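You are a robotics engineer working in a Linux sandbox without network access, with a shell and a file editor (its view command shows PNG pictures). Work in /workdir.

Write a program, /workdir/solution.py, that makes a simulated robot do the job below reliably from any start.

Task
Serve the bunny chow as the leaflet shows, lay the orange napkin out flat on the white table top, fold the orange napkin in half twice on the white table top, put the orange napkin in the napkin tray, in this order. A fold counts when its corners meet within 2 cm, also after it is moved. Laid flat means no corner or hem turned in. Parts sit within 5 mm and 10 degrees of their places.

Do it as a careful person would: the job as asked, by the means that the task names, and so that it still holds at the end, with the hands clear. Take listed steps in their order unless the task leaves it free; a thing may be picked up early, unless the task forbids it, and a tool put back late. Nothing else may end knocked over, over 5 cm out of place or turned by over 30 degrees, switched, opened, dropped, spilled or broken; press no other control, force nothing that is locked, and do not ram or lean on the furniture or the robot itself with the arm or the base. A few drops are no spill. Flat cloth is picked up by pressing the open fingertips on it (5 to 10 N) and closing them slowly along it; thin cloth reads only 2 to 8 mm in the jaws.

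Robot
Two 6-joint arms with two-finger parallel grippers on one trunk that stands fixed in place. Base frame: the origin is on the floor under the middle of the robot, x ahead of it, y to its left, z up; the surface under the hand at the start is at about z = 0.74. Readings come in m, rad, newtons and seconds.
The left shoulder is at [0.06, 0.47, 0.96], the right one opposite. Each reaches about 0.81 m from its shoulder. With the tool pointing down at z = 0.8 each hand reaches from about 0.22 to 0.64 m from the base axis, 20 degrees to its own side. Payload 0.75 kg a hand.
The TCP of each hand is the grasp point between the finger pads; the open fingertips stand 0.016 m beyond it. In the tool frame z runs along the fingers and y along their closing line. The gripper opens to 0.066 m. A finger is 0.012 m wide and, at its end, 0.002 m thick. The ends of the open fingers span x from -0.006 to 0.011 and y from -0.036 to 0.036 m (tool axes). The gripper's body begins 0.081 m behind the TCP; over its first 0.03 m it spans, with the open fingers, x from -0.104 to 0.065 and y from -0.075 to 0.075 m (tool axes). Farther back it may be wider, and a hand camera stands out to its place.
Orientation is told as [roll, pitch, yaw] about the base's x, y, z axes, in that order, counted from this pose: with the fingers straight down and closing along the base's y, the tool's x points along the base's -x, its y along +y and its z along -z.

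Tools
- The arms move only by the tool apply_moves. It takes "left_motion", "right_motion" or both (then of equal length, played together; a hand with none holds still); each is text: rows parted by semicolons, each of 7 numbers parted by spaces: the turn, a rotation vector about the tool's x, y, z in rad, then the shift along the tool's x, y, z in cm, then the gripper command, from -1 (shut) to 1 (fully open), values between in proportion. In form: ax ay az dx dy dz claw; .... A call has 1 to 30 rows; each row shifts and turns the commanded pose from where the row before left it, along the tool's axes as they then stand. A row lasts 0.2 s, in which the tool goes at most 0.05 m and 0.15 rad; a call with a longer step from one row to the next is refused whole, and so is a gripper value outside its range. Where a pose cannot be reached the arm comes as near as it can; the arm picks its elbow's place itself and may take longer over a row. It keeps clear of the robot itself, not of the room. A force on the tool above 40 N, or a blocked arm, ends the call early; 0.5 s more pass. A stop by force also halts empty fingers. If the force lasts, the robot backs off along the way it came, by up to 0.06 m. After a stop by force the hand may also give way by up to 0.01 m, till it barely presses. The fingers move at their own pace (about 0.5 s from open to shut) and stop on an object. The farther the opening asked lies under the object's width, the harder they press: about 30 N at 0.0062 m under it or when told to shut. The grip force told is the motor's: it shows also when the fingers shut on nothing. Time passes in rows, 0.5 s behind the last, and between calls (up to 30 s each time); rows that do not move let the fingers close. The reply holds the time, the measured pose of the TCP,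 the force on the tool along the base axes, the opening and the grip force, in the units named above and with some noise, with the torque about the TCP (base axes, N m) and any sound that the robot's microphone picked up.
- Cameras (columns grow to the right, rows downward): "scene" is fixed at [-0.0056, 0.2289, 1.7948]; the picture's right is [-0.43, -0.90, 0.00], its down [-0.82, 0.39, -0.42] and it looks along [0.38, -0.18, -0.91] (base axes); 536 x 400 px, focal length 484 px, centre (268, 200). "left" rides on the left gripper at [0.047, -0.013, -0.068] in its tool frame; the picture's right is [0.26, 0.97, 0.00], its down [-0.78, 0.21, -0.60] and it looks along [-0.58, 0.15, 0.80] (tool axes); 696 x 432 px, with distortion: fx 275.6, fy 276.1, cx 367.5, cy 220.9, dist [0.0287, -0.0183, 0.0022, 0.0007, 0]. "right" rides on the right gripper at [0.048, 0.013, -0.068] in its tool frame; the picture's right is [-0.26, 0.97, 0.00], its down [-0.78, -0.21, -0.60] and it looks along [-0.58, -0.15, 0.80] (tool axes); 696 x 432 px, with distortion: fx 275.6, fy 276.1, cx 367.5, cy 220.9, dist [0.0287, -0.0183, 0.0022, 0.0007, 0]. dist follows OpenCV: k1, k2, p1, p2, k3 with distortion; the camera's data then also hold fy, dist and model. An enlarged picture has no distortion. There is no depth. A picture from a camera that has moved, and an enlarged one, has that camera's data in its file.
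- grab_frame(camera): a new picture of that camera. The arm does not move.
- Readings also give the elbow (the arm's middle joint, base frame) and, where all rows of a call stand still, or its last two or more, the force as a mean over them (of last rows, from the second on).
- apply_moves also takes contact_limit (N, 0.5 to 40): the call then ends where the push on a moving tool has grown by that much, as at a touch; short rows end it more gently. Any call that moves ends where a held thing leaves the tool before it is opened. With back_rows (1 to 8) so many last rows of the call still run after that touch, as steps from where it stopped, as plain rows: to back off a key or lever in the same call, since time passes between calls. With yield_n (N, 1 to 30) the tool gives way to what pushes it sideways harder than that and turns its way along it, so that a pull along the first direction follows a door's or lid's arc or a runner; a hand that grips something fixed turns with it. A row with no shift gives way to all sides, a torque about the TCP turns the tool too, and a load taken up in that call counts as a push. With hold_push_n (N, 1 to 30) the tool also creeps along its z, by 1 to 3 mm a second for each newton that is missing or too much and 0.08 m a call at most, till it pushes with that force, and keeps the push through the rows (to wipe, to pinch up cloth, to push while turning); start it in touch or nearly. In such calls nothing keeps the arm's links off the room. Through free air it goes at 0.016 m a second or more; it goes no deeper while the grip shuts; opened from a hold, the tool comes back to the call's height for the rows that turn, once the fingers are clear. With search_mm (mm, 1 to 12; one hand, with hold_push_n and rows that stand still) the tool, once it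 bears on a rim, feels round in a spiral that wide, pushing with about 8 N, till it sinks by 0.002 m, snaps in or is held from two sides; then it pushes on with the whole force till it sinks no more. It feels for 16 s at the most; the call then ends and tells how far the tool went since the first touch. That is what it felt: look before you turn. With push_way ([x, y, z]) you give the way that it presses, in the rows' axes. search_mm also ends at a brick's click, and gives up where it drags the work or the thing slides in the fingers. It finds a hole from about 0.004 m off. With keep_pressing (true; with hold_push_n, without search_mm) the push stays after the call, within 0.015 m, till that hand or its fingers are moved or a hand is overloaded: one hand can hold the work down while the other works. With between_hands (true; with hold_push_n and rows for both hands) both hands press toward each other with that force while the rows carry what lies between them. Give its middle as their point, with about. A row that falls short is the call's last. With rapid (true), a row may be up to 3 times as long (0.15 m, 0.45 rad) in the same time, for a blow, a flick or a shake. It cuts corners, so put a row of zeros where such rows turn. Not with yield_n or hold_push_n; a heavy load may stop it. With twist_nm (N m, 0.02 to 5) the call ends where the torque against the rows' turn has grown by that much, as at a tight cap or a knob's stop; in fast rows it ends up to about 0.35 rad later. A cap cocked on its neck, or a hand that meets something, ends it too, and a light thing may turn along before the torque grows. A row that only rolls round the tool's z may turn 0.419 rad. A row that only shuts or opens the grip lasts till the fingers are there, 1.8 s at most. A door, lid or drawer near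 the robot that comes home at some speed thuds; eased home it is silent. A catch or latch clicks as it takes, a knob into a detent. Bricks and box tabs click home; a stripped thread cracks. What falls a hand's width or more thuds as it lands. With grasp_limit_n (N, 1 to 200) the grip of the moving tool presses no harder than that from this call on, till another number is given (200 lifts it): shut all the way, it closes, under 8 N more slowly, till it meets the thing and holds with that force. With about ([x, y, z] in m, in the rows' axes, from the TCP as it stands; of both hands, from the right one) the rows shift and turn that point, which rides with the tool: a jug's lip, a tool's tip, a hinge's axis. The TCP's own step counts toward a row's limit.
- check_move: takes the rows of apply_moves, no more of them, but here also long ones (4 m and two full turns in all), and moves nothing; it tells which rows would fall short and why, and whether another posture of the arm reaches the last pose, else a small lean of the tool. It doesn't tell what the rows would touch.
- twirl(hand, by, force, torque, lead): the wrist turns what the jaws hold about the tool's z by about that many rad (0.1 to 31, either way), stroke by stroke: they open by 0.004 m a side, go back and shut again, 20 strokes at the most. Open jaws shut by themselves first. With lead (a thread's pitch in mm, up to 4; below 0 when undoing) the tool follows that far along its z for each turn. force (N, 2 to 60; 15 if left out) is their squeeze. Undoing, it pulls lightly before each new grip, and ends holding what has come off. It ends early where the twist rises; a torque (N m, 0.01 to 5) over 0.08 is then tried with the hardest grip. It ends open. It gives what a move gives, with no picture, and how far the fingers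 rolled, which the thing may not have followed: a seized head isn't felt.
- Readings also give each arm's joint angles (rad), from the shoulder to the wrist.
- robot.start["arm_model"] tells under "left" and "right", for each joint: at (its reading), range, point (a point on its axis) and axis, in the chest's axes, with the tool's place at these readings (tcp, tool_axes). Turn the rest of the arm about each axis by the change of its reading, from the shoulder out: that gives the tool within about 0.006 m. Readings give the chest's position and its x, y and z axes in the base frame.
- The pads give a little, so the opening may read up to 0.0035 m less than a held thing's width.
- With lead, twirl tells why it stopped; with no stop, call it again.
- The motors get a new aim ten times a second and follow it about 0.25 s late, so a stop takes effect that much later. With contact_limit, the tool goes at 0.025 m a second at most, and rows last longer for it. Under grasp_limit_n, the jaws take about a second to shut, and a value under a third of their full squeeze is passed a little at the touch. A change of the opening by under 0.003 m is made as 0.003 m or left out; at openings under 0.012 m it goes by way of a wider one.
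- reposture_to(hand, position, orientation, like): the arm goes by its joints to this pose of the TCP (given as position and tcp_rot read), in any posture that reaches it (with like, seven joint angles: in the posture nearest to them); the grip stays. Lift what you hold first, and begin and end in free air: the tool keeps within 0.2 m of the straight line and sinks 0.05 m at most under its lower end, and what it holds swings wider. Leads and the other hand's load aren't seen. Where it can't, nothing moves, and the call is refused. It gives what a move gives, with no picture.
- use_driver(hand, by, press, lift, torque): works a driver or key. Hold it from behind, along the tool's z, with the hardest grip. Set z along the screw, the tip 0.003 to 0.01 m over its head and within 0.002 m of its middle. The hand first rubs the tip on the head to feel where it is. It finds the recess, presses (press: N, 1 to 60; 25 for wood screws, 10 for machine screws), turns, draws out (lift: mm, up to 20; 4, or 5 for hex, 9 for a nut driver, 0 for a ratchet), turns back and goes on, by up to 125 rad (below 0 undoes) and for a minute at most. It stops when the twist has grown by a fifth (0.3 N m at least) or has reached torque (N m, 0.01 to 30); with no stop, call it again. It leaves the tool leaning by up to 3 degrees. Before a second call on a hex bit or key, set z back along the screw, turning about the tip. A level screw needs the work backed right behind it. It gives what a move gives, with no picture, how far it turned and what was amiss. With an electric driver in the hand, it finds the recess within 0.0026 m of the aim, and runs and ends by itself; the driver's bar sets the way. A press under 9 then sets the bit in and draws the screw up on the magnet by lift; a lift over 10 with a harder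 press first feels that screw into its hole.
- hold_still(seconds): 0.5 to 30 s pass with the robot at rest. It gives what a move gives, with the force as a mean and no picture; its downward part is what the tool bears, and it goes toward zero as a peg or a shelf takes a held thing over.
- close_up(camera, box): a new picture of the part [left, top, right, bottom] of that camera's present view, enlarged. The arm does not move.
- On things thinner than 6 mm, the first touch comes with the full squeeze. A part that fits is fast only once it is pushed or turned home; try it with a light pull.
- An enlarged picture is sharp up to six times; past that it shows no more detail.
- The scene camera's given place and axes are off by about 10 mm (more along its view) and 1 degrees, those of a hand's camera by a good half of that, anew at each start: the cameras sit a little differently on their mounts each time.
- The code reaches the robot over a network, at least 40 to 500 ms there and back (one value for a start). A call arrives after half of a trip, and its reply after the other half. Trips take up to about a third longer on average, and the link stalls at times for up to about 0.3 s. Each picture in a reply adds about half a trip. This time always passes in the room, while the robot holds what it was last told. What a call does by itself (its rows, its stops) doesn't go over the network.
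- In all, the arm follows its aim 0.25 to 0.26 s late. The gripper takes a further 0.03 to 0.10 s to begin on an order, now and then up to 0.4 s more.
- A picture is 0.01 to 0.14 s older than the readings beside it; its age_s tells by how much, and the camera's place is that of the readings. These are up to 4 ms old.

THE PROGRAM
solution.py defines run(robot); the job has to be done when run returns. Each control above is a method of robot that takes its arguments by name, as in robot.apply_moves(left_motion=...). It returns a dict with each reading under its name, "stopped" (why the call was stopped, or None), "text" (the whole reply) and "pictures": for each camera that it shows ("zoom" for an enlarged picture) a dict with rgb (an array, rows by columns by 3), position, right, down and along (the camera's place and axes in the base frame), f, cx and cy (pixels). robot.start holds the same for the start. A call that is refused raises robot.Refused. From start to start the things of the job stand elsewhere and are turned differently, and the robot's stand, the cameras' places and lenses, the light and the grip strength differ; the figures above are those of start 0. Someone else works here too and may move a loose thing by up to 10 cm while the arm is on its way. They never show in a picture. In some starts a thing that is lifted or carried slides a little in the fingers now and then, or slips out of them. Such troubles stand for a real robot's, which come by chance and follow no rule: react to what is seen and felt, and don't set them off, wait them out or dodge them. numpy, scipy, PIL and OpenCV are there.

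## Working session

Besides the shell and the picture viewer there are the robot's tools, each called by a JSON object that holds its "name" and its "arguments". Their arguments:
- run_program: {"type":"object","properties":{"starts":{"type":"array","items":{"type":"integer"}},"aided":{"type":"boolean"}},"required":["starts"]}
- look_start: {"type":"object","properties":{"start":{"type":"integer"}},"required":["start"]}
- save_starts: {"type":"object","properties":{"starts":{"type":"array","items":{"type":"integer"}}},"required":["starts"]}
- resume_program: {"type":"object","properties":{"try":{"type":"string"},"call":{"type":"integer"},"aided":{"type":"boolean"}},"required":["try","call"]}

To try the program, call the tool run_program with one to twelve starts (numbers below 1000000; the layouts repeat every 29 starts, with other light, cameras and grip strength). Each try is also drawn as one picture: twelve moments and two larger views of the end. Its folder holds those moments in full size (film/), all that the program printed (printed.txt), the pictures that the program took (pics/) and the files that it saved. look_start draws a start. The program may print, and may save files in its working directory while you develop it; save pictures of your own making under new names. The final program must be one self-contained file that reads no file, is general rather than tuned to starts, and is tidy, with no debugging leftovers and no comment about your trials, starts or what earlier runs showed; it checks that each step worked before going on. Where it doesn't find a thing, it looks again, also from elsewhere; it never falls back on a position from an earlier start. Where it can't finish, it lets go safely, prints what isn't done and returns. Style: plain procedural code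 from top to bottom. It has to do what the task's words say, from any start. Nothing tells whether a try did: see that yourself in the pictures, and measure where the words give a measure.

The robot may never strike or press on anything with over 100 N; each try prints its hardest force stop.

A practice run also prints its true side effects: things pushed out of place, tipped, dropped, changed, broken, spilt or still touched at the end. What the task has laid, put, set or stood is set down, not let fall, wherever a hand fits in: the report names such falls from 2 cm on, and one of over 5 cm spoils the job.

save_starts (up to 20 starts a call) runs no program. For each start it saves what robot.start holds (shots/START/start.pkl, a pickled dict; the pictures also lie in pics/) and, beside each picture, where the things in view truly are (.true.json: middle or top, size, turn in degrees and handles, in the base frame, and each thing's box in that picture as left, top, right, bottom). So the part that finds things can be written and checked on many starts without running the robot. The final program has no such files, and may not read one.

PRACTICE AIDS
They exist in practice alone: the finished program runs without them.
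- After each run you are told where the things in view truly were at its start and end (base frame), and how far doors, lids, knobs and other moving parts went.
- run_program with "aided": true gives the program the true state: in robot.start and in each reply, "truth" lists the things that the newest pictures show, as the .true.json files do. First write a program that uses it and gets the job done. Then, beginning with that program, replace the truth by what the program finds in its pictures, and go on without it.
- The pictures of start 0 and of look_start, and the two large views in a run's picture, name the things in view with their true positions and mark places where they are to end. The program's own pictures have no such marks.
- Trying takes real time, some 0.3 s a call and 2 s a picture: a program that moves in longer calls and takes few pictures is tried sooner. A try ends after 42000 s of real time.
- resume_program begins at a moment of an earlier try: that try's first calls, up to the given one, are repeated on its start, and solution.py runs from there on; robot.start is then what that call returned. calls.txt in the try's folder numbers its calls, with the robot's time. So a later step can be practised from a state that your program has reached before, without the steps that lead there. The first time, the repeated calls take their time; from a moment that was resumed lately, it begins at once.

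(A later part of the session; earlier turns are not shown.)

```bash
cd /workdir && cat src/p5_serve.py
```

```text
# ---------------------------------------------------------------- finding things

def largest_piece(mask, points):
    """The outline of the largest piece that this mask marks on a grid of points; None if it is too small for the napkin."""
    mask = cv2.morphologyEx(mask.astype(np.uint8), cv2.MORPH_OPEN, np.ones((3, 3), np.uint8))
    loop = max(cv2.findContours(mask, cv2.RETR_EXTERNAL, cv2.CHAIN_APPROX_NONE)[0], key=cv2.contourArea, default=None)
    if loop is None or cv2.contourArea(loop) * length(points[1, 0] - points[0, 0]) ** 2 < 0.007:
        return None
    return points[loop[:, 0, 1], loop[:, 0, 0], :2]


def find_cloth(views, low, high, step=0.003):
    """The outline of the napkin on the table in this area, or None."""
    points = at_height(grid(low, high, step), TABLE + 0.002)
    mask = np.nan_to_num(from_above(views, [likeness(view, "cloth") for view in views], points)) > 0.5
    for name in PLACE:
        if name in PATCH:
            mask &= distance_to(name, points)[0] > 0
    return largest_piece(mask, points)


def find_table_edge(views):
    """Where the table top begins, on the robot's side."""
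    points = at_height(grid((0.1, -0.4), (0.45, 0.4), 0.003), TABLE)
    share = np.nan_to_num(from_above(views, [likeness(view, "table") for view in views], points)).mean(1)
    return points[np.argmax(share > 0.6 * share.max()), 0, 0]


def find_things(views):
    """Find the leaflet, the table's edge, the loose parts and the napkin in pictures of the whole table."""
    if "leaflet" not in PLACE:
        place, score = find_leaflet(views)
        if score > 0.25:
            PLACE["leaflet"] = place
    JOB["edge"] = find_table_edge(views)
    loose = [name for name in SEATS if name not in JOB["done"]]
    for name in loose:
        PLACE.pop(name, None)
        LEVEL.pop(name, None)
    for name in loose:
        place, score = spot(views, name, (0.15, -0.75), (0.75, 0.4), avoid=[thing for thing in PLACE if thing in PATCH])
        if score > 0.35:
            PLACE[name] = place
    JOB["cloth"] = find_cloth(views, (0.15, -0.4), (0.8, 0.7))
    if JOB["cloth"] is not None:
        PLACE["heap"] = np.r_[JOB["cloth"].mean(0), 0.0]


def look_for(name):
    """Search for a part that is not where it was: first around there, then all over the table."""
    if name in PLACE:
        view = look_at(nearer_hand(PLACE[name]), PLACE[name], 0.3)
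        measure(view, "board", 0.0)
        for level in (0.0, BOARD_TOP):
            LEVEL[name] = level
            if measure(view, name, 0.14, tilt=0.1) and (distance_to("board", at_height(PLACE[name], 0.0))[0] < 0) == (level > 0):
                return True
    for shift in (0.03, -0.04):
        for hand in HANDS:
            travel(hand, overview_poses(hand, shift * SIDE[hand])[0])
        find_things(overview(HANDS, shift))
        if name in PLACE and measure(look_at(nearer_hand(PLACE[name]), PLACE[name], 0.22), name, 0.04):
            return True
    return False


# ---------------------------------------------------------------- planning the grasps

GRIP = {"loaf": 9, "plug": 6, "chutney": 20, "carrot": 20, "raita": 20, "spoon": 20}
BREAD = ("loaf", "plug")
HOVER = 0.05


def seat_of(name):
    """Where a part belongs, as [x, y, yaw]; the plug goes by the loaf that it closes."""
    if name == "plug":
        return PLACE["loaf"]
    return np.r_[laid(SEATS[name][:2], PLACE["board"]), PLACE["board"][2]]


def grasps_of(name):
    """Ways to hold a part, as rows of the hand's pose in the part's frame and the width held."""
    pitches, across = np.arange(-0.8, 0.81, 0.1), [-np.pi / 2, np.pi / 2]
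    if name == "loaf":
        return combinations([0], [0], [0.04], [-0.07, 0, 0.07], pitches, across, [0.058])
    if name == "plug":
        return np.vstack([combinations([0], [0], [0.0155], [-0.12, 0, 0.12], pitches, yaws, [width])
                          for yaws, width in ((across, 0.04), ([0, np.pi], 0.056))])
    if name == "spoon":
        return np.vstack([combinations([-0.04, -0.028, -0.015, 0.0], [0], [0.0028 + 0.01 * roll ** 2], [roll], pitches, [0, np.pi], [0.011])
                          for roll in (-0.4, -0.3, -0.15, 0, 0.15, 0.3, 0.4)])
    return combinations([0], [0], [0.017], [0], pitches, np.arange(24) * np.pi / 12, [0.0415])


def wide_enough(width):
    return np.minimum(OPENING, width + np.where(width < 0.02, 0.013, 0.02))


def holding_poses(hand, grasps, places, level):
    xy = places[..., :2] + grasps[..., :1] * way(places[..., 2])
    angles = grasps[..., 3:6] + places[..., 2:] * [0, 0, 1]
    return unwound(hand, np.concatenate([at_height(xy, TABLE + level + grasps[..., 2]), angles], -1))


def awkwardness(hand, poses, openings, skip):
    """The cost of working at these poses: 100 or more where they are out of reach or touch something."""
    cost = np.maximum(strain(hand, poses), strain(hand, backed(poses, HOVER)) / 2) + strain(hand, raised(poses, HOVER)) // 100 * 2
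    cost[cost >= 50] = 200.0
    for opening in np.unique(openings):
        these = (cost < 50) & (openings == opening)
        room = np.minimum(*(clearance(p[these], hand_points(opening), skip) for p in (poses, backed(poses, 0.025))))
        cost[these] += np.clip(1 - room / 0.014, 0, 9) ** 2 * 6 + 100 * (room < 0)
    return cost


def seat_choices(name):
    """Rows of the turns about the vertical, and about the spoon's handle, that a part may have over its seat."""
    turns = np.arange(0, 2 * np.pi, PERIOD.get(name, np.pi / 12))
    return combinations(turns, np.arange(-0.4, 0.41, 0.1) if name == "spoon" else [0.0])


def seat_costs(hand, name, grasps):
    """For each of these grasps and each seat choice, the cost of putting the part in its seat."""
    costs = []
    for yaw, roll in seat_choices(name):
        poses = holding_poses(hand, grasps, seat_of(name) + [0, 0, yaw], SEATS[name][2] + 0.004 * (name == "spoon"))
        poses[:, 3] += roll * np.cos(grasps[:, 5])
        costs.append(awkwardness(hand, poses, grasps[:, 6] + 0.007, (name, "board") + ("loaf",) * (name == "plug")) + 5 * abs(roll))
    return np.array(costs).T


def lean_costs(hand, grasps):
    return 6 * np.abs(grasps[:, 3]) + 2 * np.abs(grasps[:, 4]) + (hand == "left") + (grasps[:, 6] == 0.056)


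def pick_choices(hand, name):
    """The best grasps for a part where it lies, and their costs."""
    grasps, level = grasps_of(name), LEVEL.get(name, 0.0)
    under = ["board"] * (level > 0) + ["loaf"] * (level > 0.03)
    poses = holding_poses(hand, grasps, PLACE[name], level)
    cost = awkwardness(hand, poses, wide_enough(grasps[:, 6]), [name] + under) + lean_costs(hand, grasps)
    best = np.argsort(cost)[:60]
    return grasps[best], cost[best]


def plan_part(name):
    """The cost, hand and grasp of the best way to take a part straight to its seat."""
    plans = []
    for hand in HANDS:
        grasps, cost = pick_choices(hand, name)
        cost = cost + seat_costs(hand, name, grasps).min(1)
        plans.append((cost.min(), hand, grasps[cost.argmin()], None))
    return min(plans, key=lambda plan: plan[0])


def plan_relay(name):
    """The cost, hand, grasp and free place for a part that must be put down and taken anew on its way."""
    steps = np.arange(-0.175, 0.18, 0.025)
    places = PLACE[name] + combinations(steps, steps, np.arange(12) * np.pi / 6)
    points = at_height(places[:, None, :2] + np.linspace(-1, 1, 3)[:, None] * SIZE[name][0] * way(places[:, None, 2]), TABLE)
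    room = [distance_to(thing, points)[0] for thing in PLACE if thing in SIZE and thing != name] + [points[..., 0] - JOB["edge"]]
    if JOB["cloth"] is not None:
        room.append(length(points[..., None, :2] - JOB["cloth"][::4]).min(-1))
    room = np.min(room, axis=(0, 2)) - SIZE[name][1]
    places, onward = places[room > 0.015], []
    for hand in HANDS:
        grasps = grasps_of(name)[grasps_of(name)[:, 5] < np.pi + 0.1]
        cost = seat_costs(hand, name, grasps).min(1) + lean_costs(hand, grasps)
        onward += [cost[i] + 2 * strain(hand, holding_poses(hand, grasps[i], places, 0.0)) for i in np.argsort(cost)[:40]]
    onward = np.min(onward, 0) + 60 * np.maximum(0.05 - room[room > 0.015], 0)
    plans = [(200.0, None, None, None)]
    for hand in HANDS:
        for grasp, cost in list(zip(*pick_choices(hand, name)))[:8]:
            few = np.argsort(onward + strain(hand, holding_poses(hand, grasp, places, 0.0)))[:30]
            poses = holding_poses(hand, grasp, places[few], 0.0)
            cost = cost + onward[few] + awkwardness(hand, poses, np.full(len(few), grasp[6] + 0.01), [name])
            plans.append((cost.min(), hand, grasp, places[few[cost.argmin()]]))
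    return min(plans, key=lambda plan: plan[0])


def plan_step(name):
    """The best next move of a part.  Only where there is no other may the hand come close over the soft heap of cloth."""
    for level in (0.0, -0.035):
        LEVEL["heap"] = level
        cost, hand, grasp, place = plan_part(name)
        if cost > 12:
            cost, hand, grasp, place = min(plan_relay(name), (cost + 2, hand, grasp, place), key=lambda plan: plan[0])
        if cost < 100:
            break
    return cost, hand, grasp, place


# ---------------------------------------------------------------- serving

def draw_out_board():
    """If a seat lies too near the robot's deck, grip the board between two hollows and draw it out a little."""
    start = PLACE["board"]
    for pull in (0.0, 0.015, 0.03, 0.042):
        PLACE["board"] = start + [pull, 0, 0]
        upright = {name: grasps_of(name)[np.abs(grasps_of(name)[:, 3:5]).sum(1) < 0.01] for name in ("loaf", "chutney", "spoon")}
        if all(min(seat_costs(hand, name, grasps[:12]).min() for hand in HANDS) < 1.2 for name, grasps in upright.items()):
            break
    PLACE["board"] = start
    if not pull:
        return
    hand = "right"
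    measure(look_at(hand, start, 0.3), "board", 0.14)
    pairs = np.array([(seat_of(a)[:2], seat_of(b)[:2]) for a in DISHES for b in DISHES if a != b])
    poses = unwound(hand, np.c_[at_height(pairs.mean(1), TABLE + 0.0105), np.zeros((6, 2)), heading(pairs[:, 0] - pairs[:, 1]) + np.pi / 2])
    pose = poses[(awkwardness(hand, poses, np.full(6, 0.056), ["board"]) - poses[:, 0]).argmin()]
    travel(hand, raised(pose, 0.04), 0.056)
    lower({hand: pose}, [0.02, 0.008, 0.0])
    set_opening([hand], 0.0, grasp_limit_n=25)
    set_opening([hand], 0.0)
    print('   board grip', gap(hand), pull)  #D
    creep({hand: pose + [pull, 0, 0, 0, 0, 0]}, pace=0.005)
    let_go(hand, 0.04)
    measure(look_at(hand, start + [pull, 0, 0], 0.3), "board", 0.06)
    print('   board', PLACE['board'] - start)  #D


def let_go(hand, width):
    """Open the fingers and draw back; where they catch in a hollow, ease them out of it first."""
    opening, start = min(OPENING, width + 0.008), where(hand)
    for rise in (0.005, 0.01, 0.015):
        set_opening([hand], opening, 2)
        if gap(hand) < opening - 0.003:
            set_opening([hand], opening, 2)
        if gap(hand) > opening - 0.003:
            break
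        print('   CAUGHT', gap(hand))  #D
        set_opening([hand], 0.0)
        creep({hand: raised(start, rise)})
    else:
        set_opening([hand], opening, 2)
    glide({hand: backed(ARM[hand]["goal"], HOVER + 0.02)}, pace=0.012)
    renew_aim(hand)


def pick_up(name, hand, grasp):
    """Take a part with this grasp.  Gives its origin and axes in the tool's frame, or None."""
    level, above = LEVEL.get(name, 0.0), SIZE[name][3] - grasp[2]
    planned = holding_poses(hand, grasp, PLACE[name], level)
    park(other(hand))
    travel(hand, backed(planned, HOVER + above), OPENING)
    fit = measure(look(hand), name, 0.03, tilt=0.1 if level and name != "plug" else 0.008)
    if not fit:
        look_for(name)
        return None
    pose = holding_poses(hand, grasp, PLACE[name], level)
    if length(pose[:2] - planned[:2]) > 0.015 or abs(pose[5] - planned[5]) > 0.25:
        return None
    if level:
        pose[:2] += fit["axes"][:2, 2] * (grasp[2] + above / 2)
        pose[2] = max(pose[2], TABLE + BOARD_TOP + 0.001)
    glide({hand: backed(pose, above + 0.024)}, pace=0.012, opening=wide_enough(grasp[6]))
    for back in (above + 0.012, above / 4 + 0.003, 0.0):
        creep({hand: backed(pose, back)})
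    trim([hand], 0.002, 2)
    set_opening([hand], 0.0, grasp_limit_n=GRIP[name])
    set_opening([hand], 0.0)
    print('   grip', name, hand, grasp.round(2), gap(hand), JOB['reply'][hand + '_grasp_force'], ((where(hand) - pose) * 1e3).round(1)[:3])  #D
    if not grasp[6] * (0.7 if name in BREAD else 1.0) - 0.004 < gap(hand) < grasp[6] + 0.005:
        let_go(hand, grasp[6])
        return None
    now = where(hand)
    origin, axes = attitude(now).T @ (body_of(name)[1] - now[:3]), attitude(now).T @ fit["axes"]
    origin[1] = -grasp[2] * axes[1, 2]
    LEVEL.pop(name, None)
    glide({hand: raised(pose, 0.035)}, pace=0.012)
    return None if has_lost(hand, name, grasp) else (origin, axes)


def pose_for(hand, hold, place, level, roll=0.0):
    """The hand's pose at which what it holds is at this place."""
    axes, pivot = turn(2, place[2]) @ turn(0, roll), np.array([0, 0, 0.006])
    tool = axes @ hold[1].T
    return make_pose(hand, at_height(place, TABLE + level) + pivot - axes @ pivot - tool @ hold[0], tool)


def see_held(view, name, hold, width):
    """Fit the part between the fingers, which squash the bread.  Gives its origin and axes in the tool's frame."""
    tip, tool = view["tool"]
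    closing = np.abs(hold[1][1])
    squash = 1 - closing ** 2 * (1 - view["gap"] / width) * (name in BREAD)
    fits = [fit_shape(view, lambda eye: edges_of(name, eye / squash) * np.r_[squash, squash, 1, 1, 1],
                      tip + tool @ (hold[0] + shift), tool @ hold[1], np.r_[0.004 - 0.003 * closing, 0.015 + 0.05 * closing],
                      reaches=(16, 10, 6, 4, 3))
            for shift in ([0, 0, 0], [0, 0, 0.007], [0.005, 0, 0], [-0.005, 0, 0])]
    fit = max(fits, key=lambda fit: fit["met"] * (1.15 if fit is fits[0] else 1))
    print('   held', name, fit['met'], round(fit['share'], 2), ((tool.T @ (fit["origin"] - tip) - hold[0]) * 1e3).round(1), np.degrees(spin_of(tool.T @ fit['axes'] @ hold[1].T)).round(1))  #D
    return (tool.T @ (fit["origin"] - tip), tool.T @ fit["axes"]) if fit["share"] > 0.45 and fit["met"] > 20 else hold


def held_body(view, name, hold):
    tip, tool = view["tool"]
    return [(name, tip + tool @ hold[0], tool @ hold[1])]


def load_of(name, hold):
    """What travel() has to know of a held part."""
    points = np.vstack([at_height(loop[::4], z) for rings in BODIES[name] for loop, z in rings])
    return dict(load=hold[0] + points @ hold[1].T, skip=[name], pace=0.025)


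def has_lost(hand, name, grasp):
    """True if the part has left the fingers; it is then thought to lie under them."""
    if gap(hand) > grasp[6] / 2:
        return False
    print('   LOST', name, where(hand))  #D
    PLACE[name] = np.r_[where(hand)[:2], PLACE[name][2]]
    glide({hand: raised(where(hand), 0.03)})
    renew_aim(hand)
    look_for(name)
    return True


def wiggle(hand):
    """Circle the fingertips from the wrist, so that a part that rests on the rim of its seat slips in."""
    pose, steps = ARM[hand]["goal"], np.arange(1, 19)
    arm = attitude(pose)[:, 2] * (WRIST + TIP[2])
    swings = [spin(at_height(size * way(angle), 0.0)) for size, angle in zip(np.interp(steps, [0, 9, 16, 18], [0.012, 0.028, 0.028, 0]), steps * 0.85)]
    play({hand: [np.r_[make_pose(hand, pose[:3] + swing @ arm - arm, swing @ attitude(pose)), 0.0] for swing in swings]})


def see_board_past(hand, name, hold):
    """Measure the board, looking past the part in the hand."""
    for aside in (0.12, -0.12, 0.0):
        view = look_at(hand, PLACE["board"][:2] + [0, aside], 0.28, **load_of(name, hold))
        held = held_body(view, name, hold)
        fit = measure(view, "board", 0.0, held) or measure(view, "board", 0.14, held)
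        if fit:
            return fit
    return None


def aim_at_seat(name, hand, grasp, hold):
    """Carry the held part over its seat and aim it by sight.  Gives the pose in which it
    will sit, its turn there and how it lies in the hand, or None if it is lost on the way."""
    seen = None
    for _ in range(3):
        yaw, roll = seat_choices(name)[seat_costs(hand, name, grasp[None])[0].argmin()]
        planned = pose_for(hand, hold, seat_of(name) + [0, 0, yaw], SEATS[name][2], roll)
        travel(hand, raised(planned, 0.035 if name == "plug" else 0.05), **load_of(name, hold))
        if has_lost(hand, name, grasp):
            return None
        view = look(hand)
        hold = see_held(view, name, hold, grasp[6])
        seen = measure(view, "board", 0.0, held_body(view, name, hold)) or seen
        if name == "plug":
            seen = measure(view, "loaf", 0.0, held_body(view, name, hold)) or seen
        pose = pose_for(hand, hold, seat_of(name) + [0, 0, yaw], SEATS[name][2], roll)
        print('   aim', ((pose - planned) * 1e3).round(1), seen and (seen['met'], round(float(seen['share']), 2))); aim_truth(view, name, hold)  #D
        if not seen:
            seen = see_board_past(hand, name, hold)
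        elif length(pose[:2] - planned[:2]) < 0.015:
            break
    # The fingertips stay above the rim of the seat.
    pose[2] = max(pose[2], TABLE + (SEATS["loaf"][2] + SIZE["loaf"][3] + 0.005 if name == "plug" else BOARD_TOP))
    return pose, yaw, hold


def went_in(name, hand, grasp, hold, pose):
    """Ease the held part into its seat.  False if it is felt or seen to catch on the rim."""
    for height in (0.006, 0.0015):
        creep({hand: raised(pose, height)})
    if name != "plug":
        press([hand], 3.0, 0.007)
        print('   pressed', ((where(hand) - pose) * 1e3).round(1)[:3], round(push_felt(hand), 1), end='')  #D
        wiggle(hand)
    print('   end', ((where(hand) - pose) * 1e3).round(1)[:3], round(push_felt(hand), 1))  #D
    high = where(hand)[2] - pose[2]
    if name == "spoon":
        return creep({hand: raised(where(hand), 0.002)})
    if name in DISHES:
        return high < 0.0035
    origin, axes = see_held(look(hand), name, hold, grasp[6])
    seat_truth(name)  #D
    return high < 0.006 and length(spin_of(axes @ hold[1].T)[:2]) < 0.07


def put_in_seat(name, hand, grasp, hold):
    """Set the held part down in its seat, aiming anew where it catches.  False if it is lost on the way."""
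    for tries_left in (2, 1, 0):
        aim = aim_at_seat(name, hand, grasp, hold)
        if aim is None:
            return False
        pose, yaw, hold = aim
        lower({hand: pose}, [0.028, 0.02, 0.012])
        trim([hand], 0.0007)
        if has_lost(hand, name, grasp):
            return False
        if went_in(name, hand, grasp, hold, pose) or not tries_left:
            break
        glide({hand: raised(pose, 0.03)}, pace=0.012)
    LEVEL[name], PLACE[name] = SEATS[name][2], seat_of(name) + [0, 0, yaw]
    let_go(hand, grasp[6])
    return True


def put_aside(name, hand, grasp, hold, place):
    pose = pose_for(hand, hold, place, 0.0)
    travel(hand, raised(pose, 0.03), **load_of(name, hold))
    if not has_lost(hand, name, grasp):
        lower({hand: pose}, [0.012, 0.002])
        press([hand], 2.0, 0.01)
        PLACE[name] = place
        let_go(hand, grasp[6])


def misfit(hand, name):
    """Look at a part on the board.  Under 1 if it sits well in its seat."""
    set_opening([hand], OPENING)
    for distance in (0.0, 0.2, 0.27):
        view = look_at(hand, seat_of(name), distance) if distance else look(hand)
        base = measure(view, "board", distance / 5)
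        if name == "plug":
            base = measure(view, "loaf", 0.0)
            PLACE[name][:2] = PLACE["loaf"][:2]
        fit = measure(view, name, 0.0, tilt=0.008 if name == "plug" else 0.15)
        if base and fit:
            turned = wrap(PLACE[name][2] - seat_of(name)[2], PERIOD.get(name, 1e-9))
            high = (fit["origin"][2] - base["origin"][2] - SEATS[name][2]) * (name != "plug")
            print('   seen', (own_frame(seat_of(name), PLACE[name]) * 1e3).round(1), 'yaw %.1f high %.1f tilt %.1f share %.2f' % (np.degrees(turned), high * 1e3, np.degrees(np.arccos(fit['axes'][2, 2])), fit['share']), distance)  #D
            aside, lean = length(PLACE[name][:2] - seat_of(name)[:2]), length(fit["axes"][:2, 2])
            if name == "spoon":
                return max(aside / 0.0046, abs(turned) / 0.12, high / 0.006, lean / 0.13)
            return max(aside / 0.0035, abs(turned) / 0.1, high / 0.0028, lean / 0.055)
    look_for(name)
    return 9.0


def serve(name):
    """Bring one part to its seat.  True once it is seen to sit there."""
    puts = 0
    for _ in range(12):
        if name not in PLACE and not look_for(name):
            return False
        part, (cost, hand, grasp, place) = name, plan_step(name)
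        neighbours = [thing for thing in SEATS if thing in PLACE and thing != name and thing not in JOB["done"]]
        if cost > 100 and neighbours:
            part = min(neighbours, key=lambda thing: length(PLACE[thing][:2] - PLACE[name][:2]))
            cost, hand, grasp, place = plan_relay(part)
        if cost > 100:
            return False
        hold = pick_up(part, hand, grasp)
        if hold and place is not None:
            put_aside(part, hand, grasp, hold, place)
        elif hold and put_in_seat(name, hand, grasp, hold):
            puts += 1
            r = misfit(hand, name)
            seat_truth(name)  #D
            if r < (1.0 if puts < 3 else 1.8):
                return True
    return False
```

```bash
cd /workdir && ls runs/133_start14 runs/131_start14; for r in 130 131 132 133 134; do echo "== $r"; cut -c1-200 runs/${r}_start14/dev.txt | head -40; done; grep -l bump *.py runs/1[23]*/*.py 2>/dev/null
```

```text
runs/131_start14:
calls.txt
dev.txt
film
film.png
log.pkl
pics
printed.txt
solution.py
x01_touch.png
x02_bump.png
x03_touch.png
x04_28.png
x05_up.png

runs/133_start14:
calls.txt
dev.txt
film
film.png
log.pkl
pics
printed.txt
solution.py
x01_touch.png
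x02_bump.png
x03_touch.png
x04_28.png
x05_up.png
== 130
0.046 14 0.016 8
start 1>2: -8,7,0 0>2: -301,-25,0 3>2: -295,-15,0 | z 1 top 15 max 302
touch [2. 4. 4.] 14.3
0.0288
   [396] stop: row 3 (right hand): the held thing left the tool; the comma []
0.0115 -3.1
gathered 1>2: 2,-2,0 0>2: -275,-37,0 3>2: -257,-20,0 | z 1 top 16 max 279
 1.6s gap [(0.002, 12)]shut 1>2: 2,-2,0 0>2: -275,-37,0 3>2: -256,-19,0 | z 1 top 17 max 279
up 0.02 0.0020 12 1>2: 1,-2,0 0>2: -282,-36,0 3>2: -259,-13,0 | z 1 top 21 max 285
up 0.05 0.0020 12 1>2: 8,-10,0 0>2: -276,-44,0 3>2: -241,-8,0 | z 1 top 49 max 286
up 0.09 0.0020 11 1>2: 38,-28,0 0>2: -246,-62,0 3>2: -176,-6,0 | z 1 top 86 max 286
== 131
0.046 8 0.016 0.01 0.056
start 1>2: -8,7,0 0>2: -301,-25,0 3>2: -295,-15,0 | z 1 top 15 max 302
touch [-1. -2.  3.] 10.8
bumped 0.0387 1>2: -9,7,0 0>2: -300,-25,0 3>2: -293,-15,0 | z 1 top 14 max 301
   [392] stop: row 3 (right hand): the held thing left the tool; the comma []
left 1>2: -8,7,0 0>2: -301,-24,0 3>2: -294,-14,0 | z 1 top 15 max 302
touch [1. 0. 5.] 7.1000000000000005
0.0283
0.0118 6.2
gathered 1>2: -6,4,0 0>2: -263,-21,0 3>2: -252,-13,0 | z 1 top 21 max 264
 5.6s gap [(0.0032, 10)]shut 1>2: -3,3,0 0>2: -254,-22,0 3>2: -239,-11,0 | z 1 top 23 max 255
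up 0.05 0.0032 9 1>2: -3,3,0 0>2: -251,-11,0 3>2: -232,2,0 | z 1 top 41 max 251
up 0.09 0.0032 10 1>2: -3,2,0 0>2: -199,-11,0 3>2: -178,0,0 | z 1 top 79 max 199
== 132
0.046 8 0.02 0.018 0.056
start 1>2: -8,7,0 0>2: -301,-25,0 3>2: -295,-15,0 | z 1 top 15 max 302
touch [-1. -0.  3.] 7.3
bumped 0.0295 1>2: -9,7,0 0>2: -297,-26,0 3>2: -290,-17,0 | z 1 top 14 max 298
left 1>2: -8,7,0 0>2: -298,-25,0 3>2: -291,-16,0 | z 1 top 14 max 299
touch [-0.  2.  5.] 9.1
0.027
0.0115 7.5
gathered 1>2: -1,1,0 0>2: -259,-34,0 3>2: -253,-30,1 | z 1 top 19 max 261
 5.6s gap [(0.003, 7)]shut 1>2: 0,1,-1 0>2: -249,-37,-1 3>2: -241,-33,0 | z 2 top 20 max 252
up 0.05 0.0030 6 1>2: -1,1,0 0>2: -249,-24,0 3>2: -240,-21,1 | z 1 top 40 max 250
up 0.09 0.0030 6 1>2: -1,1,0 0>2: -200,-17,0 3>2: -190,-15,1 | z 1 top 77 max 201
== 133
0.046 8 0.025 0.028 0.056
start 1>2: -8,7,0 0>2: -301,-25,0 3>2: -295,-15,0 | z 1 top 15 max 302
touch [-1. -0.  3.] 7.3
bumped 0.0208 1>2: -10,6,0 0>2: -287,-25,0 3>2: -282,-19,0 | z 1 top 14 max 288
left 1>2: -9,7,0 0>2: -291,-17,0 3>2: -286,-11,0 | z 1 top 11 max 291
touch [1. 1. 4.] 7.6
0.0275
0.014 5.299999999999999
gathered 1>2: -13,4,0 0>2: -257,-19,0 3>2: -252,-15,1 | z 1 top 25 max 258
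 5.6s gap [(0.0055, 6)]shut 1>2: -11,1,0 0>2: -250,-22,0 3>2: -241,-18,1 | z 1 top 25 max 251
up 0.05 0.0022 33 1>2: -3,-1,-1 0>2: -229,-38,-1 3>2: -213,-32,-1 | z 2 top 46 max 232
up 0.09 0.0022 33 1>2: -2,-2,-1 0>2: -177,-32,-1 3>2: -160,-29,-1 | z 2 top 82 max 180
== 134
trial 0
    loose 3.7s gap 0.011 g 1.2 F 5.2 z 4.3 None
    shut 1.2s gap 0.0022 g 32.8 F 4.3 z 4.3 None
    later 2.7s gap 0.0022 g 33.1 F 5.4 z 4.3 None
    up 3.7s gap 0.0022 g 33.1 F -4.4 z 4.1 None
trial 1
    loose 3.0s gap 0.012 g 3.9 F 7.6 z 4.5 None
    shut 2.3s gap 0.004 g 32.7 F 9.5 z 7.9 None
    later 3.7s gap 0.004 g 33.5 F 9.9 z 7.9 None
    up 5.1s gap 0.003 g 32.9 F 7.1 z 13.9 None
trial 2
    loose 2.9s gap 0.0125 g 4.2 F 6.8 z 4.3 None
    shut 1.0s gap 0.009 g 20.0 F 6.9 z 4.3 None
    later 2.4s gap 0.009 g 20.3 F 6.6 z 4.4 None
    up 3.4s gap 0.009 g 20.2 F 2.0 z 4.1 None
trial 3
    loose 2.6s gap 0.0115 g 0.9 F 7.7 z 4.2 None
    shut 1.3s gap 0.002 g 21.4 F 6.7 z 4.1 None
    later 2.7s gap 0.002 g 21.4 F 5.9 z 4.2 None
    up 3.7s gap 0.002 g 21.3 F 0.2 z 4.4 None
   [434] stop:  [('right', 'row 2: joint 2 at its end (1 is at the shoulder); short by 0.009 m and 0.')]
   [436] stop:  [('right', 'row 1: joint 2 at its end (1 is at the shoulder); short by 0.01 m and 0.0')]
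trial 4
    shut 4.0s gap 0.0085 g 32.7 F 6.8 z 4.2 None
    later 5.5s gap 0.0085 g 33.1 F 6.4 z 4.2 None
    up 6.3s gap 0.0083 g 32.9 F -4.6 z 10.4 None
trial 5
   [455] stop: row 8 (right hand): the held thing left the tool; the comma []
    shut 3.5s gap 0.0047 g 0.6 F 4.3 z 4.6 stopped in row 8 (right hand): the held thing left the tool; the commanded pose is now the measured one
    later 4.9s gap 0.005 g 1.3 F 2.2 z 4.8 None
    up 6.0s gap 0.0022 g 33.1 F -3.5 z 5.1 None
trial 6
    loose 2.5s gap 0.013 g 0.5 F 7.7 z 4.6 None
    shut 1.8s gap 0.0 g 25.5 F -1.7 z 4.4 None
    later 3.2s gap 0.0 g 25.4 F -1.6 z 4.6 None
    up 4.0s gap 0.0 g 25.7 F 2.3 z 4.2 None
trial 7
    shut 2.4s gap 0.007 g 21.9 F 7.3 z 4.3 None
    later 3.8s gap 0.0073 g 22.1 F 8.0 z 4.2 None
    up 5.0s gap 0.0022 g 33.2 F -3.2 z 4.6 None
runs/131_start14/solution.py
runs/132_start14/solution.py
runs/133_start14/solution.py
```

```bash
cd /workdir && tail -45 runs/132_start14/solution.py; cat runs/126_start36/dev.txt | cut -c1-200; cat runs/126_start36/printed.txt | head; for s in 30 31; do cut -c1-220 runs/126_start$s/dev.txt | sed -n '/NAPKIN/,$p'; done
```

```text
        _DEV['stack']=(d,lf,P)
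    d,lf,P=_DEV['stack'];D=length(C[:,None]-C[None])
    print(tag,' '.join('%d>%d: %d,%d,%d'%(i,j,round((C[i]-C[j])[:2]@d*1e3),round((C[i]-C[j])[:2]@lf*1e3),round((C[i]-C[j])[2]*1e3)) for i,j in P),'| z',round(C[P[0][1],2]*1e3-740),'top',round(n['top_z']*1e3-740),'max %d'%round(D.max()*1e3) if len(P)==3 else '')
def side(tag,target,yaw,hand='left',r=0.05,dist=.075):
    travel(hand,unwound(hand,np.r_[target[:2]-dist*way(yaw),.80,0,-.65,yaw]),OPENING)
    v=look(hand);u=project(v,np.array([target]))[0];s=r*276/length(v['eye']-target)
    p=JOB['robot'].close_up(camera=hand,box=[int(max(0,u[0]-s*1.6)),int(max(0,u[1]-s)),int(min(696,u[0]+s*1.6)),int(min(432,u[1]+s))])['pictures']['zoom']
    _DEV['n']+=1;cv2.imwrite('x%02d_%s.png'%(_DEV['n'],tag),p['rgb'][...,::-1])
def lax():
    _lil=globals()['lies_in_layers']
    def lies(layers):
        global spread_corners
        sc=spread_corners;got=[]
        def keep(v): got.append(sc(v));return got[-1]
        spread_corners=keep
        try: r=_lil(layers)
        finally: spread_corners=sc
        if r is None: print('   CHECK',layers,'BAD')
        return got[-1] if got else None
    globals()['lies_in_layers']=lies
def zoom(tag,hand='right',r=.035):
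    v=look(hand);t=where(hand)[:3]+[0,0,.006];u=project(v,np.array([t]))[0];s=r*276/length(v['eye']-t)
    p=JOB['robot'].close_up(camera=hand,box=[int(max(0,u[0]-s*1.3)),int(max(0,u[1]-s)),int(min(696,u[0]+s*1.3)),int(min(432,u[1]+s))])['pictures']['zoom']
    _DEV['n']+=1;cv2.imwrite('x%02d_%s.png'%(_DEV['n'],tag),p['rgb'][...,::-1])
def run(robot):
    resume(robot,'122','turned');lax()
    op,F,inset,push,op0=[(.046,8,.016,.010,.056),(.046,8,.020,.018,.056),(.046,8,.025,.028,.056),(.046,8,.02,.018,.066)][(RUN()-131)%4];print(op,F,inset,push,op0)
    h='right';Q=JOB['Q'];stack('start',np.array([-1.,0]))
    near,far=Q[2,:2],Q[3,:2];yaw=heading(far-near);at=lambda i:laid([length(far-near)/2,i],np.r_[near,yaw])
    try:
        b=lambda o:unwound(h,[*at(op0-.008-o/2),TABLE+.001,.07,-.2,yaw])
        g={h:b(op0)};hover(g);glide({h:raised(g[h],.04)},pace=.015,opening=op0,grasp_limit_n=200);lower(g,[.022,.01,.003]);press(g,8,.02)
        print('touch',((where(h)-g[h])*1e3).round()[:3],push_felt(h));zoom('touch',r=.045)
        play({h:[np.r_[raised(b(o),.003),o] for o in np.linspace(op0,op0-.008-push,7)[1:]]});stack('bumped %.4f'%gap(h));zoom('bump',r=.045)
        lift_off(g,.04);stack('left')
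        g={h:unwound(h,[*at(inset),TABLE,0,-.35,yaw+np.pi/2])}
        glide({h:raised(g[h],.04)},pace=.015,opening=op);lower(g,[.022,.01,.003]);press(g,F,.02)
        print('touch',((where(h)-g[h])*1e3).round()[:3],push_felt(h));zoom('touch')
        set_opening(g,.028,3);print(gap(h));zoom('28')
        set_opening(g,.013,3);print(gap(h),push_felt(h));stack('gathered')
        shut(g);stack('shut')
        for z in (.05,.09):
            glide({h:raised(g[h],z)},pace=.008);stack('up %.2f %.4f %.0f'%(z,gap(h),JOB['reply'][h+'_grasp_force']))
            if z<.06: zoom('up',r=.035+z/2)
    finally: dump()
VARIANT (0.056, 13, 0.013, 0.001)
   grip loaf right [ 0.    0.    0.04  0.   -0.   -1.57  0.06] 0.0504 5.6 [ 0.4  0.7 -1.3]
   held loaf 136 0.86 [-1.8 -0.4 -0.7] [ 0.1 -1.7  0. ]
   aim [-0.7 -1.1 -0.7  2.4 30.4  8.9] (40, 0.8)
   EST-TRUE held [-4.4  2.9  0.5] base [-5.1  3.5] yaw 182
   pressed [-0.1  0.3  0.4] 3.0   end [-0.1 -1.5 -1.3] 2.7
   held loaf 139 0.89 [ 0.3  0.  -1.8] [-0.   0.3 -0.1]
   TRUE loaf [ 2.9 -0.9] yaw 0 tilt 0 [0.749, 0.809]
   seen [ 1. -2.] yaw 0.1 high -0.9 tilt 0.4 share 0.94 0.0
   TRUE loaf [ 0.9 -1.8] yaw 0 tilt 0 [0.749, 0.809]
Not done: plug, chutney, carrot, raita, spoon, napkin laid flat, first fold, second fold, napkin in the tray, board back in its place
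END ['loaf'] 139.6
   TRUE loaf [ 0.9 -1.8] yaw 0 tilt 0 [0.749, 0.809]
NAPKIN spot [0.42 0.03] 0.22300000000000011 [ 0.6678 -0.148  -0.012 ] [0.3743 0.4039 0.0341]
   slide [ 0.3377 -0.1626  4.6004] [ 0.3371 -0.2846]
   push left [ 0.3502 -0.0513  0.747   0.      0.6     1.4588] 0.9834626096605368
   slide [ 0.3322 -0.222   4.6076] [ 0.3371 -0.2846]
   push right [ 0.3439 -0.1106  0.747   0.      0.3     1.466 ] 0.3007696518036796
   slide [ 0.3268 -0.2822  4.6115] [ 0.3371 -0.2846]
checkpoint room call 277 time 439.3
LAY share 0.366 slack 193 [0.94 0.   0.82 0.  ] 447,202,0 418,111,20 496,51,1 566,292,1 open 0.38 top 54 d01,12,23,30,02,13 [98, 100, 251, 149, 159, 235]
   found [[0.56, 0.29, 4.24, 0.92], [0.49, 0.05, 1.44, 0.81], [0.43, 0.27, 4.56, 0.33], [0.4, 0.25, -0.52, 0.09], [0.39, 0.17, 0.34, 0.08], [0.58, 0.12, 2.57, 0.08]]
   pair [array([0.561, 0.294, 4.24 , 0.922]), array([0.491, 0.054, 1.44 , 0.807])]
   corner left [0.    0.002 0.    0.061]
   corner right [-0.002  0.     0.     0.023]
   take {'left': array([ 0.5434,  0.2769,  0.74  ,  0.    , -0.45  , -1.2578]), 'right': array([ 0.4855,  0.0805,  0.74  ,  0.    , -0.675 ,  0.6546])}
   touch [(array([ 2.9, -0.5,  4. ]), 6.6), (array([2.8, 3.1, 5.7]), 6.4)] gap [0.0021, 0.0021]
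   span 0.26101424420175684 [0.0021, 0.0021]
 327,166,54 306,-101,56 316,-119,309 319,164,297 open 0.09 top 321 d01,12,23,30,02,13 [268, 254, 283, 243, 383, 358]
 308,174,4 305,-112,1 542,-119,7 551,162,2 open 0.84 top 25 d01,12,23,30,02,13 [286, 237, 281, 243, 375, 368]
LAY share 0.897 slack 31 [0.3  0.99 0.92 0.67] 313,177,4 312,-112,1 589,-119,1 579,157,1 open 0.91 top 18 d01,12,23,30,02,13 [289, 277, 276, 267, 405, 379]
checkpoint pull321 call 321 time 521.6
   pull left 2.6 0.019
   pull right 2.4 0.019
LAY share 0.938 slack 10 [0.61 0.91 0.97 0.67] 313,170,4 308,-120,1 598,-115,1 596,165,1 open 0.95 top 13 d01,12,23,30,02,13 [290, 290, 280, 283, 403, 405]
checkpoint flat call 340 time 561.6
FOLD 1 [-1.   -0.03] 2>1: -290,4,0 3>0: -283,14,-3 | z 1 top 13 
   cost [0, 0] [ 0.45  0.16  0.74  0.   -0.15 -1.54] [ 0.45 -0.1   0.74  0.   -0.15  1.6 ]
   touch [ 2 -1  3] 6N 46 [1 0 3] 7N 46 2.4s [0.0115, 0.0115]   gathered 2>1: -258,2,0 3>0: -256,7,8 | z 1 top 18 
   lift [5, 6] 3 5.8s gap [(0.0018, 27), (0.0024, 5)]   pinched 2>1: -261,9,0 3>0: -255,9,7 | z 1 top 21 
   hang 2>1: -10,-2,4 3>0: -10,0,4 | z 19 top 164 
   low [10, 11] [0.0018, 0.0021] 2>1: -1,-7,0 3>0: 1,-2,6 | z 2 top 22 
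   off 2>1: -2,-7,0 3>0: 1,-2,7 | z 2 top 17 
L2 share 0.480 [0.88 0.86 0.73 0.82] [-19.  -1.   4.   4.] 493,168,1 482,-128,2 484,-121,2 492,170,8 open 0.51 top 17 d01,12,23,30,02,13 [296, 7, 291, 7, 289, 298]
   CHECK 2 ok
checkpoint f1 call 366 time 620.9
L2 share 0.481 [0.86 0.36 0.94 0.7 ] [-11.  -3.   1.   4.] 576,-67,1 280,-79,1 286,-79,2 578,-65,8 open 0.51 top 16 d01,12,23,30,02,13 [296, 6, 292, 8, 290, 298]
   CHECK 2 ok
checkpoint turned call 391 time 674.2
FOLD 2 [-1.   -0.05] 1>2: 6,0,-1 0>2: -290,3,-1 3>2: -292,2,6 | z 2 top 16 max 298
   cost [203, 203] [0.42 0.05 0.74 0.   0.15 1.62] [ 0.43 -0.05  0.74  0.    0.15 -1.52]
   touch [ 1 -2  3] 13N 56 [2 1 3] 13N 56   [403] stop: row 8 (left hand): the held thing left the tool; the comman []
 3.0s [0.0115, 0.0109]   gathered 1>2: 9,-2,0 0>2: -248,4,-1 3>2: -249,1,5 | z 2 top 16 max 258
   lift [7, 0] 0 0.9s gap [(0.0024, 27), (0.0032, 27)]   pinched 1>2: 17,-7,1 0>2: -247,9,0 3>2: -246,7,6 | z 1 top 26 max 264
   hang 1>2: 0,-6,-20 0>2: -9,-5,-19 3>2: -14,-5,-12 | z 40 top 176 max 22
   low [9, 9] [0.0028, 0.0032] 1>2: -29,-13,-2 0>2: -26,-8,-2 3>2: -25,-10,5 | z 3 top 24 max 32
   off 1>2: -29,-13,-2 0>2: -26,-9,-2 3>2: -25,-11,5 | z 3 top 22 max 32
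checkpoint f2 call 413 time 718.4
L4 share 0.250 [0.61 0.64 0.72 0.58] [-5. -5.  5.  7.] 487,-73,1 489,-68,1 461,-83,3 485,-71,8 open 0.27 top 22 d01,12,23,30,02,13 [5, 32, 27, 8, 28, 9]
   CHECK 4 ok
F2 max 32 rel 2,-2,-7 4,3,-7 -24,-12,-5 c3 [485. -71.   8.] open 0.27 top 22
   carry costs [9, 6, 610, 512, 108, 306, 609, 11] [0.3741 0.4042 0.0355]
   astride 1>2: -29,-13,-2 0>2: -26,-9,-2 3>2: -25,-11,5 | z 3 top 22 max 32
 5.7s gap [(0.007, 11)]   gripped 1>2: -29,-13,-1 0>2: -26,-9,-1 3>2: -21,-10,8 | z 2 top 24 max 32
   hang 1>2: 9,4,-4 0>2: 17,19,-2 3>2: 6,26,4 | z 30 top 178 max 27
   low [20] [0.0024] 1>2: 2,7,0 0>2: 1,8,1 3>2: -2,4,10 | z 6 top 32 max 11
   off 1>2: 2,7,0 0>2: 1,8,1 3>2: -2,4,10 | z 6 top 20 max 11
TRAY max 11 rel 4,-3,-9 3,-4,-10 -4,-2,-10 c3 [305. 331.  16.] open 0.26 top 20
   in tray [-0.007  0.002] 2.0 0.08
checkpoint tray call 444 time 788.8
   slide [ 0.3268 -0.2823  4.6118] [ 0.3378 -0.1661  4.6018]
   push right [ 0.3155 -0.3938  0.747   0.      0.5    -1.6714] 0.5798024464890352
   slide [ 0.3333 -0.219   4.6033] [ 0.3378 -0.1661  4.6018]
   push right [ 0.3211 -0.3303  0.747   0.      0.5    -1.6799] 0.5798024464890387
   slide [ 0.3397 -0.1641  4.591 ] [ 0.3378 -0.1661  4.6018]
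END ['loaf', 'plug', 'chutney', 'carrot', 'raita', 'spoon', 'napkin laid flat', 'first fold', 'second fold', 'napkin in the tray', 'board back in its place'] 847.3
   TRUE loaf [-1.4 -1. ] yaw 0 tilt 0 [0.749, 0.809]
   TRUE plug [-2.4 -1.1] yaw -1 tilt 0 [0.8, 0.824]
   TRUE chutney [ 0.5 -0.3] yaw 0 tilt 0 [0.749, 0.781]
   TRUE carrot [ 0.  -0.2] yaw 0 tilt 0 [0.749, 0.781]
   TRUE raita [ 0.9 -0.6] yaw 0 tilt 0 [0.749, 0.781]
   TRUE spoon [ 0.6 -1.5] yaw -2 tilt 0 [0.749, 0.761]
NAPKIN spot [0.42 0.03] 0.18100000000000008 [ 0.6156 -0.1525  0.02  ] [0.3458 0.4651 0.2022]
   slide [ 0.3155 -0.219   1.5803] [ 0.3162 -0.2778]
   push right [ 0.3144 -0.107   0.747   0.      0.4     1.5803] 0.40341606252440104
   slide [ 0.3161 -0.2787  1.5822] [ 0.3162 -0.2778]
checkpoint room call 228 time 344.6
LAY share 0.258 slack 227 [0.89 0.47 0.79 0.  ] 427,206,1 385,115,22 442,46,1 521,225,4 open 0.27 top 78 d01,12,23,30,02,13 [102, 92, 196, 96, 161, 176]
   found [[0.52, 0.23, 3.92, 0.94], [0.45, 0.05, 1.36, 0.79], [0.37, 0.22, 6.16, 0.47], [0.37, 0.18, 6.0, 0.32], [0.39, 0.14, 1.2, 0.32], [0.4, 0.25, -1.28, 0.09]]
   pair [array([0.523, 0.23 , 3.92 , 0.945]), array([0.445, 0.048, 1.36 , 0.789])]
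   corner left [ 0.    -0.002  0.    -0.023]
   corner right [-0.004  0.     0.     0.114]
   take {'left': array([ 0.5   ,  0.2147,  0.74  ,  0.    , -0.45  , -1.5778]), 'right': array([ 0.4395,  0.074 ,  0.74  ,  0.    , -0.675 ,  0.5746])}
   touch [(array([ 2.3, -1.1,  5.5]), 7.3), (array([3.9, 3.5, 4.6]), 6.7)] gap [0.0034, 0.0029]
   span 0.26802994913120565 [0.0014, 0.0023]
 329,174,59 295,-97,52 305,-116,304 321,173,309 open 0.07 top 315 d01,12,23,30,02,13 [273, 253, 289, 250, 380, 374]
 306,189,1 294,-99,1 536,-114,0 550,174,13 open 0.83 top 19 d01,12,23,30,02,13 [288, 242, 289, 245, 380, 374]
LAY share 0.846 slack 31 [0.68 0.95 0.96 0.58] 321,197,1 297,-93,1 570,-112,1 575,172,4 open 0.86 top 24 d01,12,23,30,02,13 [291, 274, 284, 255, 397, 384]
checkpoint pull281 call 281 time 444.9
   pull left 2.7 0.02
   pull right 2.4 0.02
LAY share 0.951 slack 7 [0.89 0.97 0.97 0.48] 298,185,1 287,-110,1 574,-110,2 590,177,2 open 0.97 top 15 d01,12,23,30,02,13 [295, 287, 287, 292, 404, 417]
checkpoint flat call 301 time 483.9
FOLD 1 [-1.    0.02] 2>1: -287,-5,1 3>0: -292,3,1 | z 1 top 15 
   cost [0, 0] [ 0.44  0.17  0.74  0.   -0.15 -1.59] [ 0.43 -0.09  0.74  0.   -0.15  1.55]
   touch [-1  0  3] 6N 46 [0 0 2] 7N 46 2.2s [0.0119, 0.0119]   gathered 2>1: -255,1,0 3>0: -259,5,2 | z 1 top 16 
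   lift [6, 7] 4 1.2s gap [(0.002, 33), (0.0018, 33)]   pinched 2>1: -255,5,0 3>0: -265,9,2 | z 1 top 24 
   hang 2>1: -10,-2,7 3>0: -4,1,1 | z 17 top 165 
   low [12, 10] [0.002, 0.0018] 2>1: -11,-1,20 3>0: -1,2,1 | z 1 top 21 
   off 2>1: -10,-1,20 3>0: -1,2,1 | z 1 top 21 
L2 share 0.485 [0.9  0.87 0.81 0.76] [-1. -1.  0.  2.] 487,172,1 461,-120,1 471,-119,21 488,170,2 open 0.5 top 21 d01,12,23,30,02,13 [293, 22, 290, 2, 292, 291]
   CHECK 2 ok
checkpoint f1 call 328 time 541.7
L2 share 0.478 [0.84 0.76 0.99 0.77] [-5. -1. -4. -4.] 571,-67,1 276,-81,1 278,-75,2 569,-69,2 open 0.52 top 9 d01,12,23,30,02,13 [295, 6, 291, 3, 293, 293]
   CHECK 2 ok
checkpoint turned call 350 time 592.8
FOLD 2 [-1.   -0.05] 1>2: 2,6,-1 0>2: -293,6,-1 3>2: -291,8,0 | z 2 top 9 max 295
   cost [403, 403] [0.42 0.05 0.74 0.   0.15 1.62] [ 0.43 -0.06  0.74  0.    0.15 -1.52]
   touch [ 2 -2  3] 14N 62 [2 1 3] 12N 62 2.9s [0.0121, 0.0131]   gathered 1>2: 1,5,-1 0>2: -244,-2,-1 3>2: -241,-1,0 | z 2 top 31 max 246
   lift [0, 0] 0 5.8s gap [(0.0025, 33), (0.0067, 10)]   pinched 1>2: 1,6,-1 0>2: -240,1,-1 3>2: -235,4,0 | z 2 top 31 max 242
   hang 1>2: -11,-1,-7 0>2: -13,-22,-28 3>2: -13,-5,-5 | z 36 top 174 max 38
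   low [7, 3] [0.0029, 0.007] 1>2: -11,-2,-1 0>2: -36,-23,-4 3>2: -11,-4,5 | z 5 top 31 max 43
   off 1>2: -11,-3,-1 0>2: -35,-24,-4 3>2: -12,-6,4 | z 5 top 16 max 43
checkpoint f2 call 368 time 638.6
L4 share 0.250 [0.52 0.4  0.74 0.5 ] [-15.  -4.  -3.  11.] 489,-48,1 466,-70,4 455,-74,5 467,-67,9 open 0.28 top 16 d01,12,23,30,02,13 [32, 12, 14, 30, 43, 6]
   CHECK 4 ok
F2 max 43 rel 23,18,-8 -1,-3,-5 -12,-7,-4 c3 [467. -67.   9.] open 0.28 top 16
   carry costs [210, 207, 811, 713, 109, 307, 611, 12] [0.3461 0.4655 0.2027]
   astride 1>2: -11,-3,-1 0>2: -35,-24,-4 3>2: -10,-7,4 | z 5 top 18 max 43
 3.1s gap [(0.0025, 32)]   gripped 1>2: -11,-3,1 0>2: -28,-27,-3 3>2: 0,-10,4 | z 5 top 23 max 39
   hang 1>2: 3,-16,-1 0>2: 13,-34,-3 3>2: 13,-38,20 | z 33 top 188 max 45
   low [20] [0.0023] 1>2: 2,-5,2 0>2: 17,-9,-3 3>2: 15,10,3 | z 10 top 34 max 20
   off 1>2: 2,-4,2 0>2: 18,-7,-3 3>2: 15,13,2 | z 10 top 29 max 22
TRAY max 22 rel 20,-1,-5 14,-16,0 10,-17,-2 c3 [385. 533.  12.] open 0.27 top 29
   in tray [-0.004  0.002] -1.0 0.079
checkpoint tray call 397 time 712.4
   slide [ 0.316  -0.2786  1.5813] [ 0.3155 -0.2199  1.5869]
   push right [ 0.3172 -0.3906  0.747   0.      0.3    -1.5602] 0.30000000000000004
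   slide [ 0.317  -0.2175  1.5524] [ 0.3155 -0.2199  1.5869]
END ['loaf', 'plug', 'chutney', 'carrot', 'raita', 'spoon', 'napkin laid flat', 'first fold', 'second fold', 'napkin in the tray', 'board back in its place'] 746.6
   TRUE loaf [-0.  -0.1] yaw 0 tilt 0 [0.749, 0.809]
   TRUE plug [ 1.  -0.1] yaw 1 tilt 0 [0.8, 0.824]
   TRUE chutney [ 0.2 -0.7] yaw 0 tilt 0 [0.749, 0.781]
   TRUE carrot [0.1 0.2] yaw 0 tilt 0 [0.749, 0.781]
   TRUE raita [0.1 0.8] yaw 0 tilt 0 [0.749, 0.781]
   TRUE spoon [-1.7  0.7] yaw 0 tilt 0 [0.749, 0.761]
```

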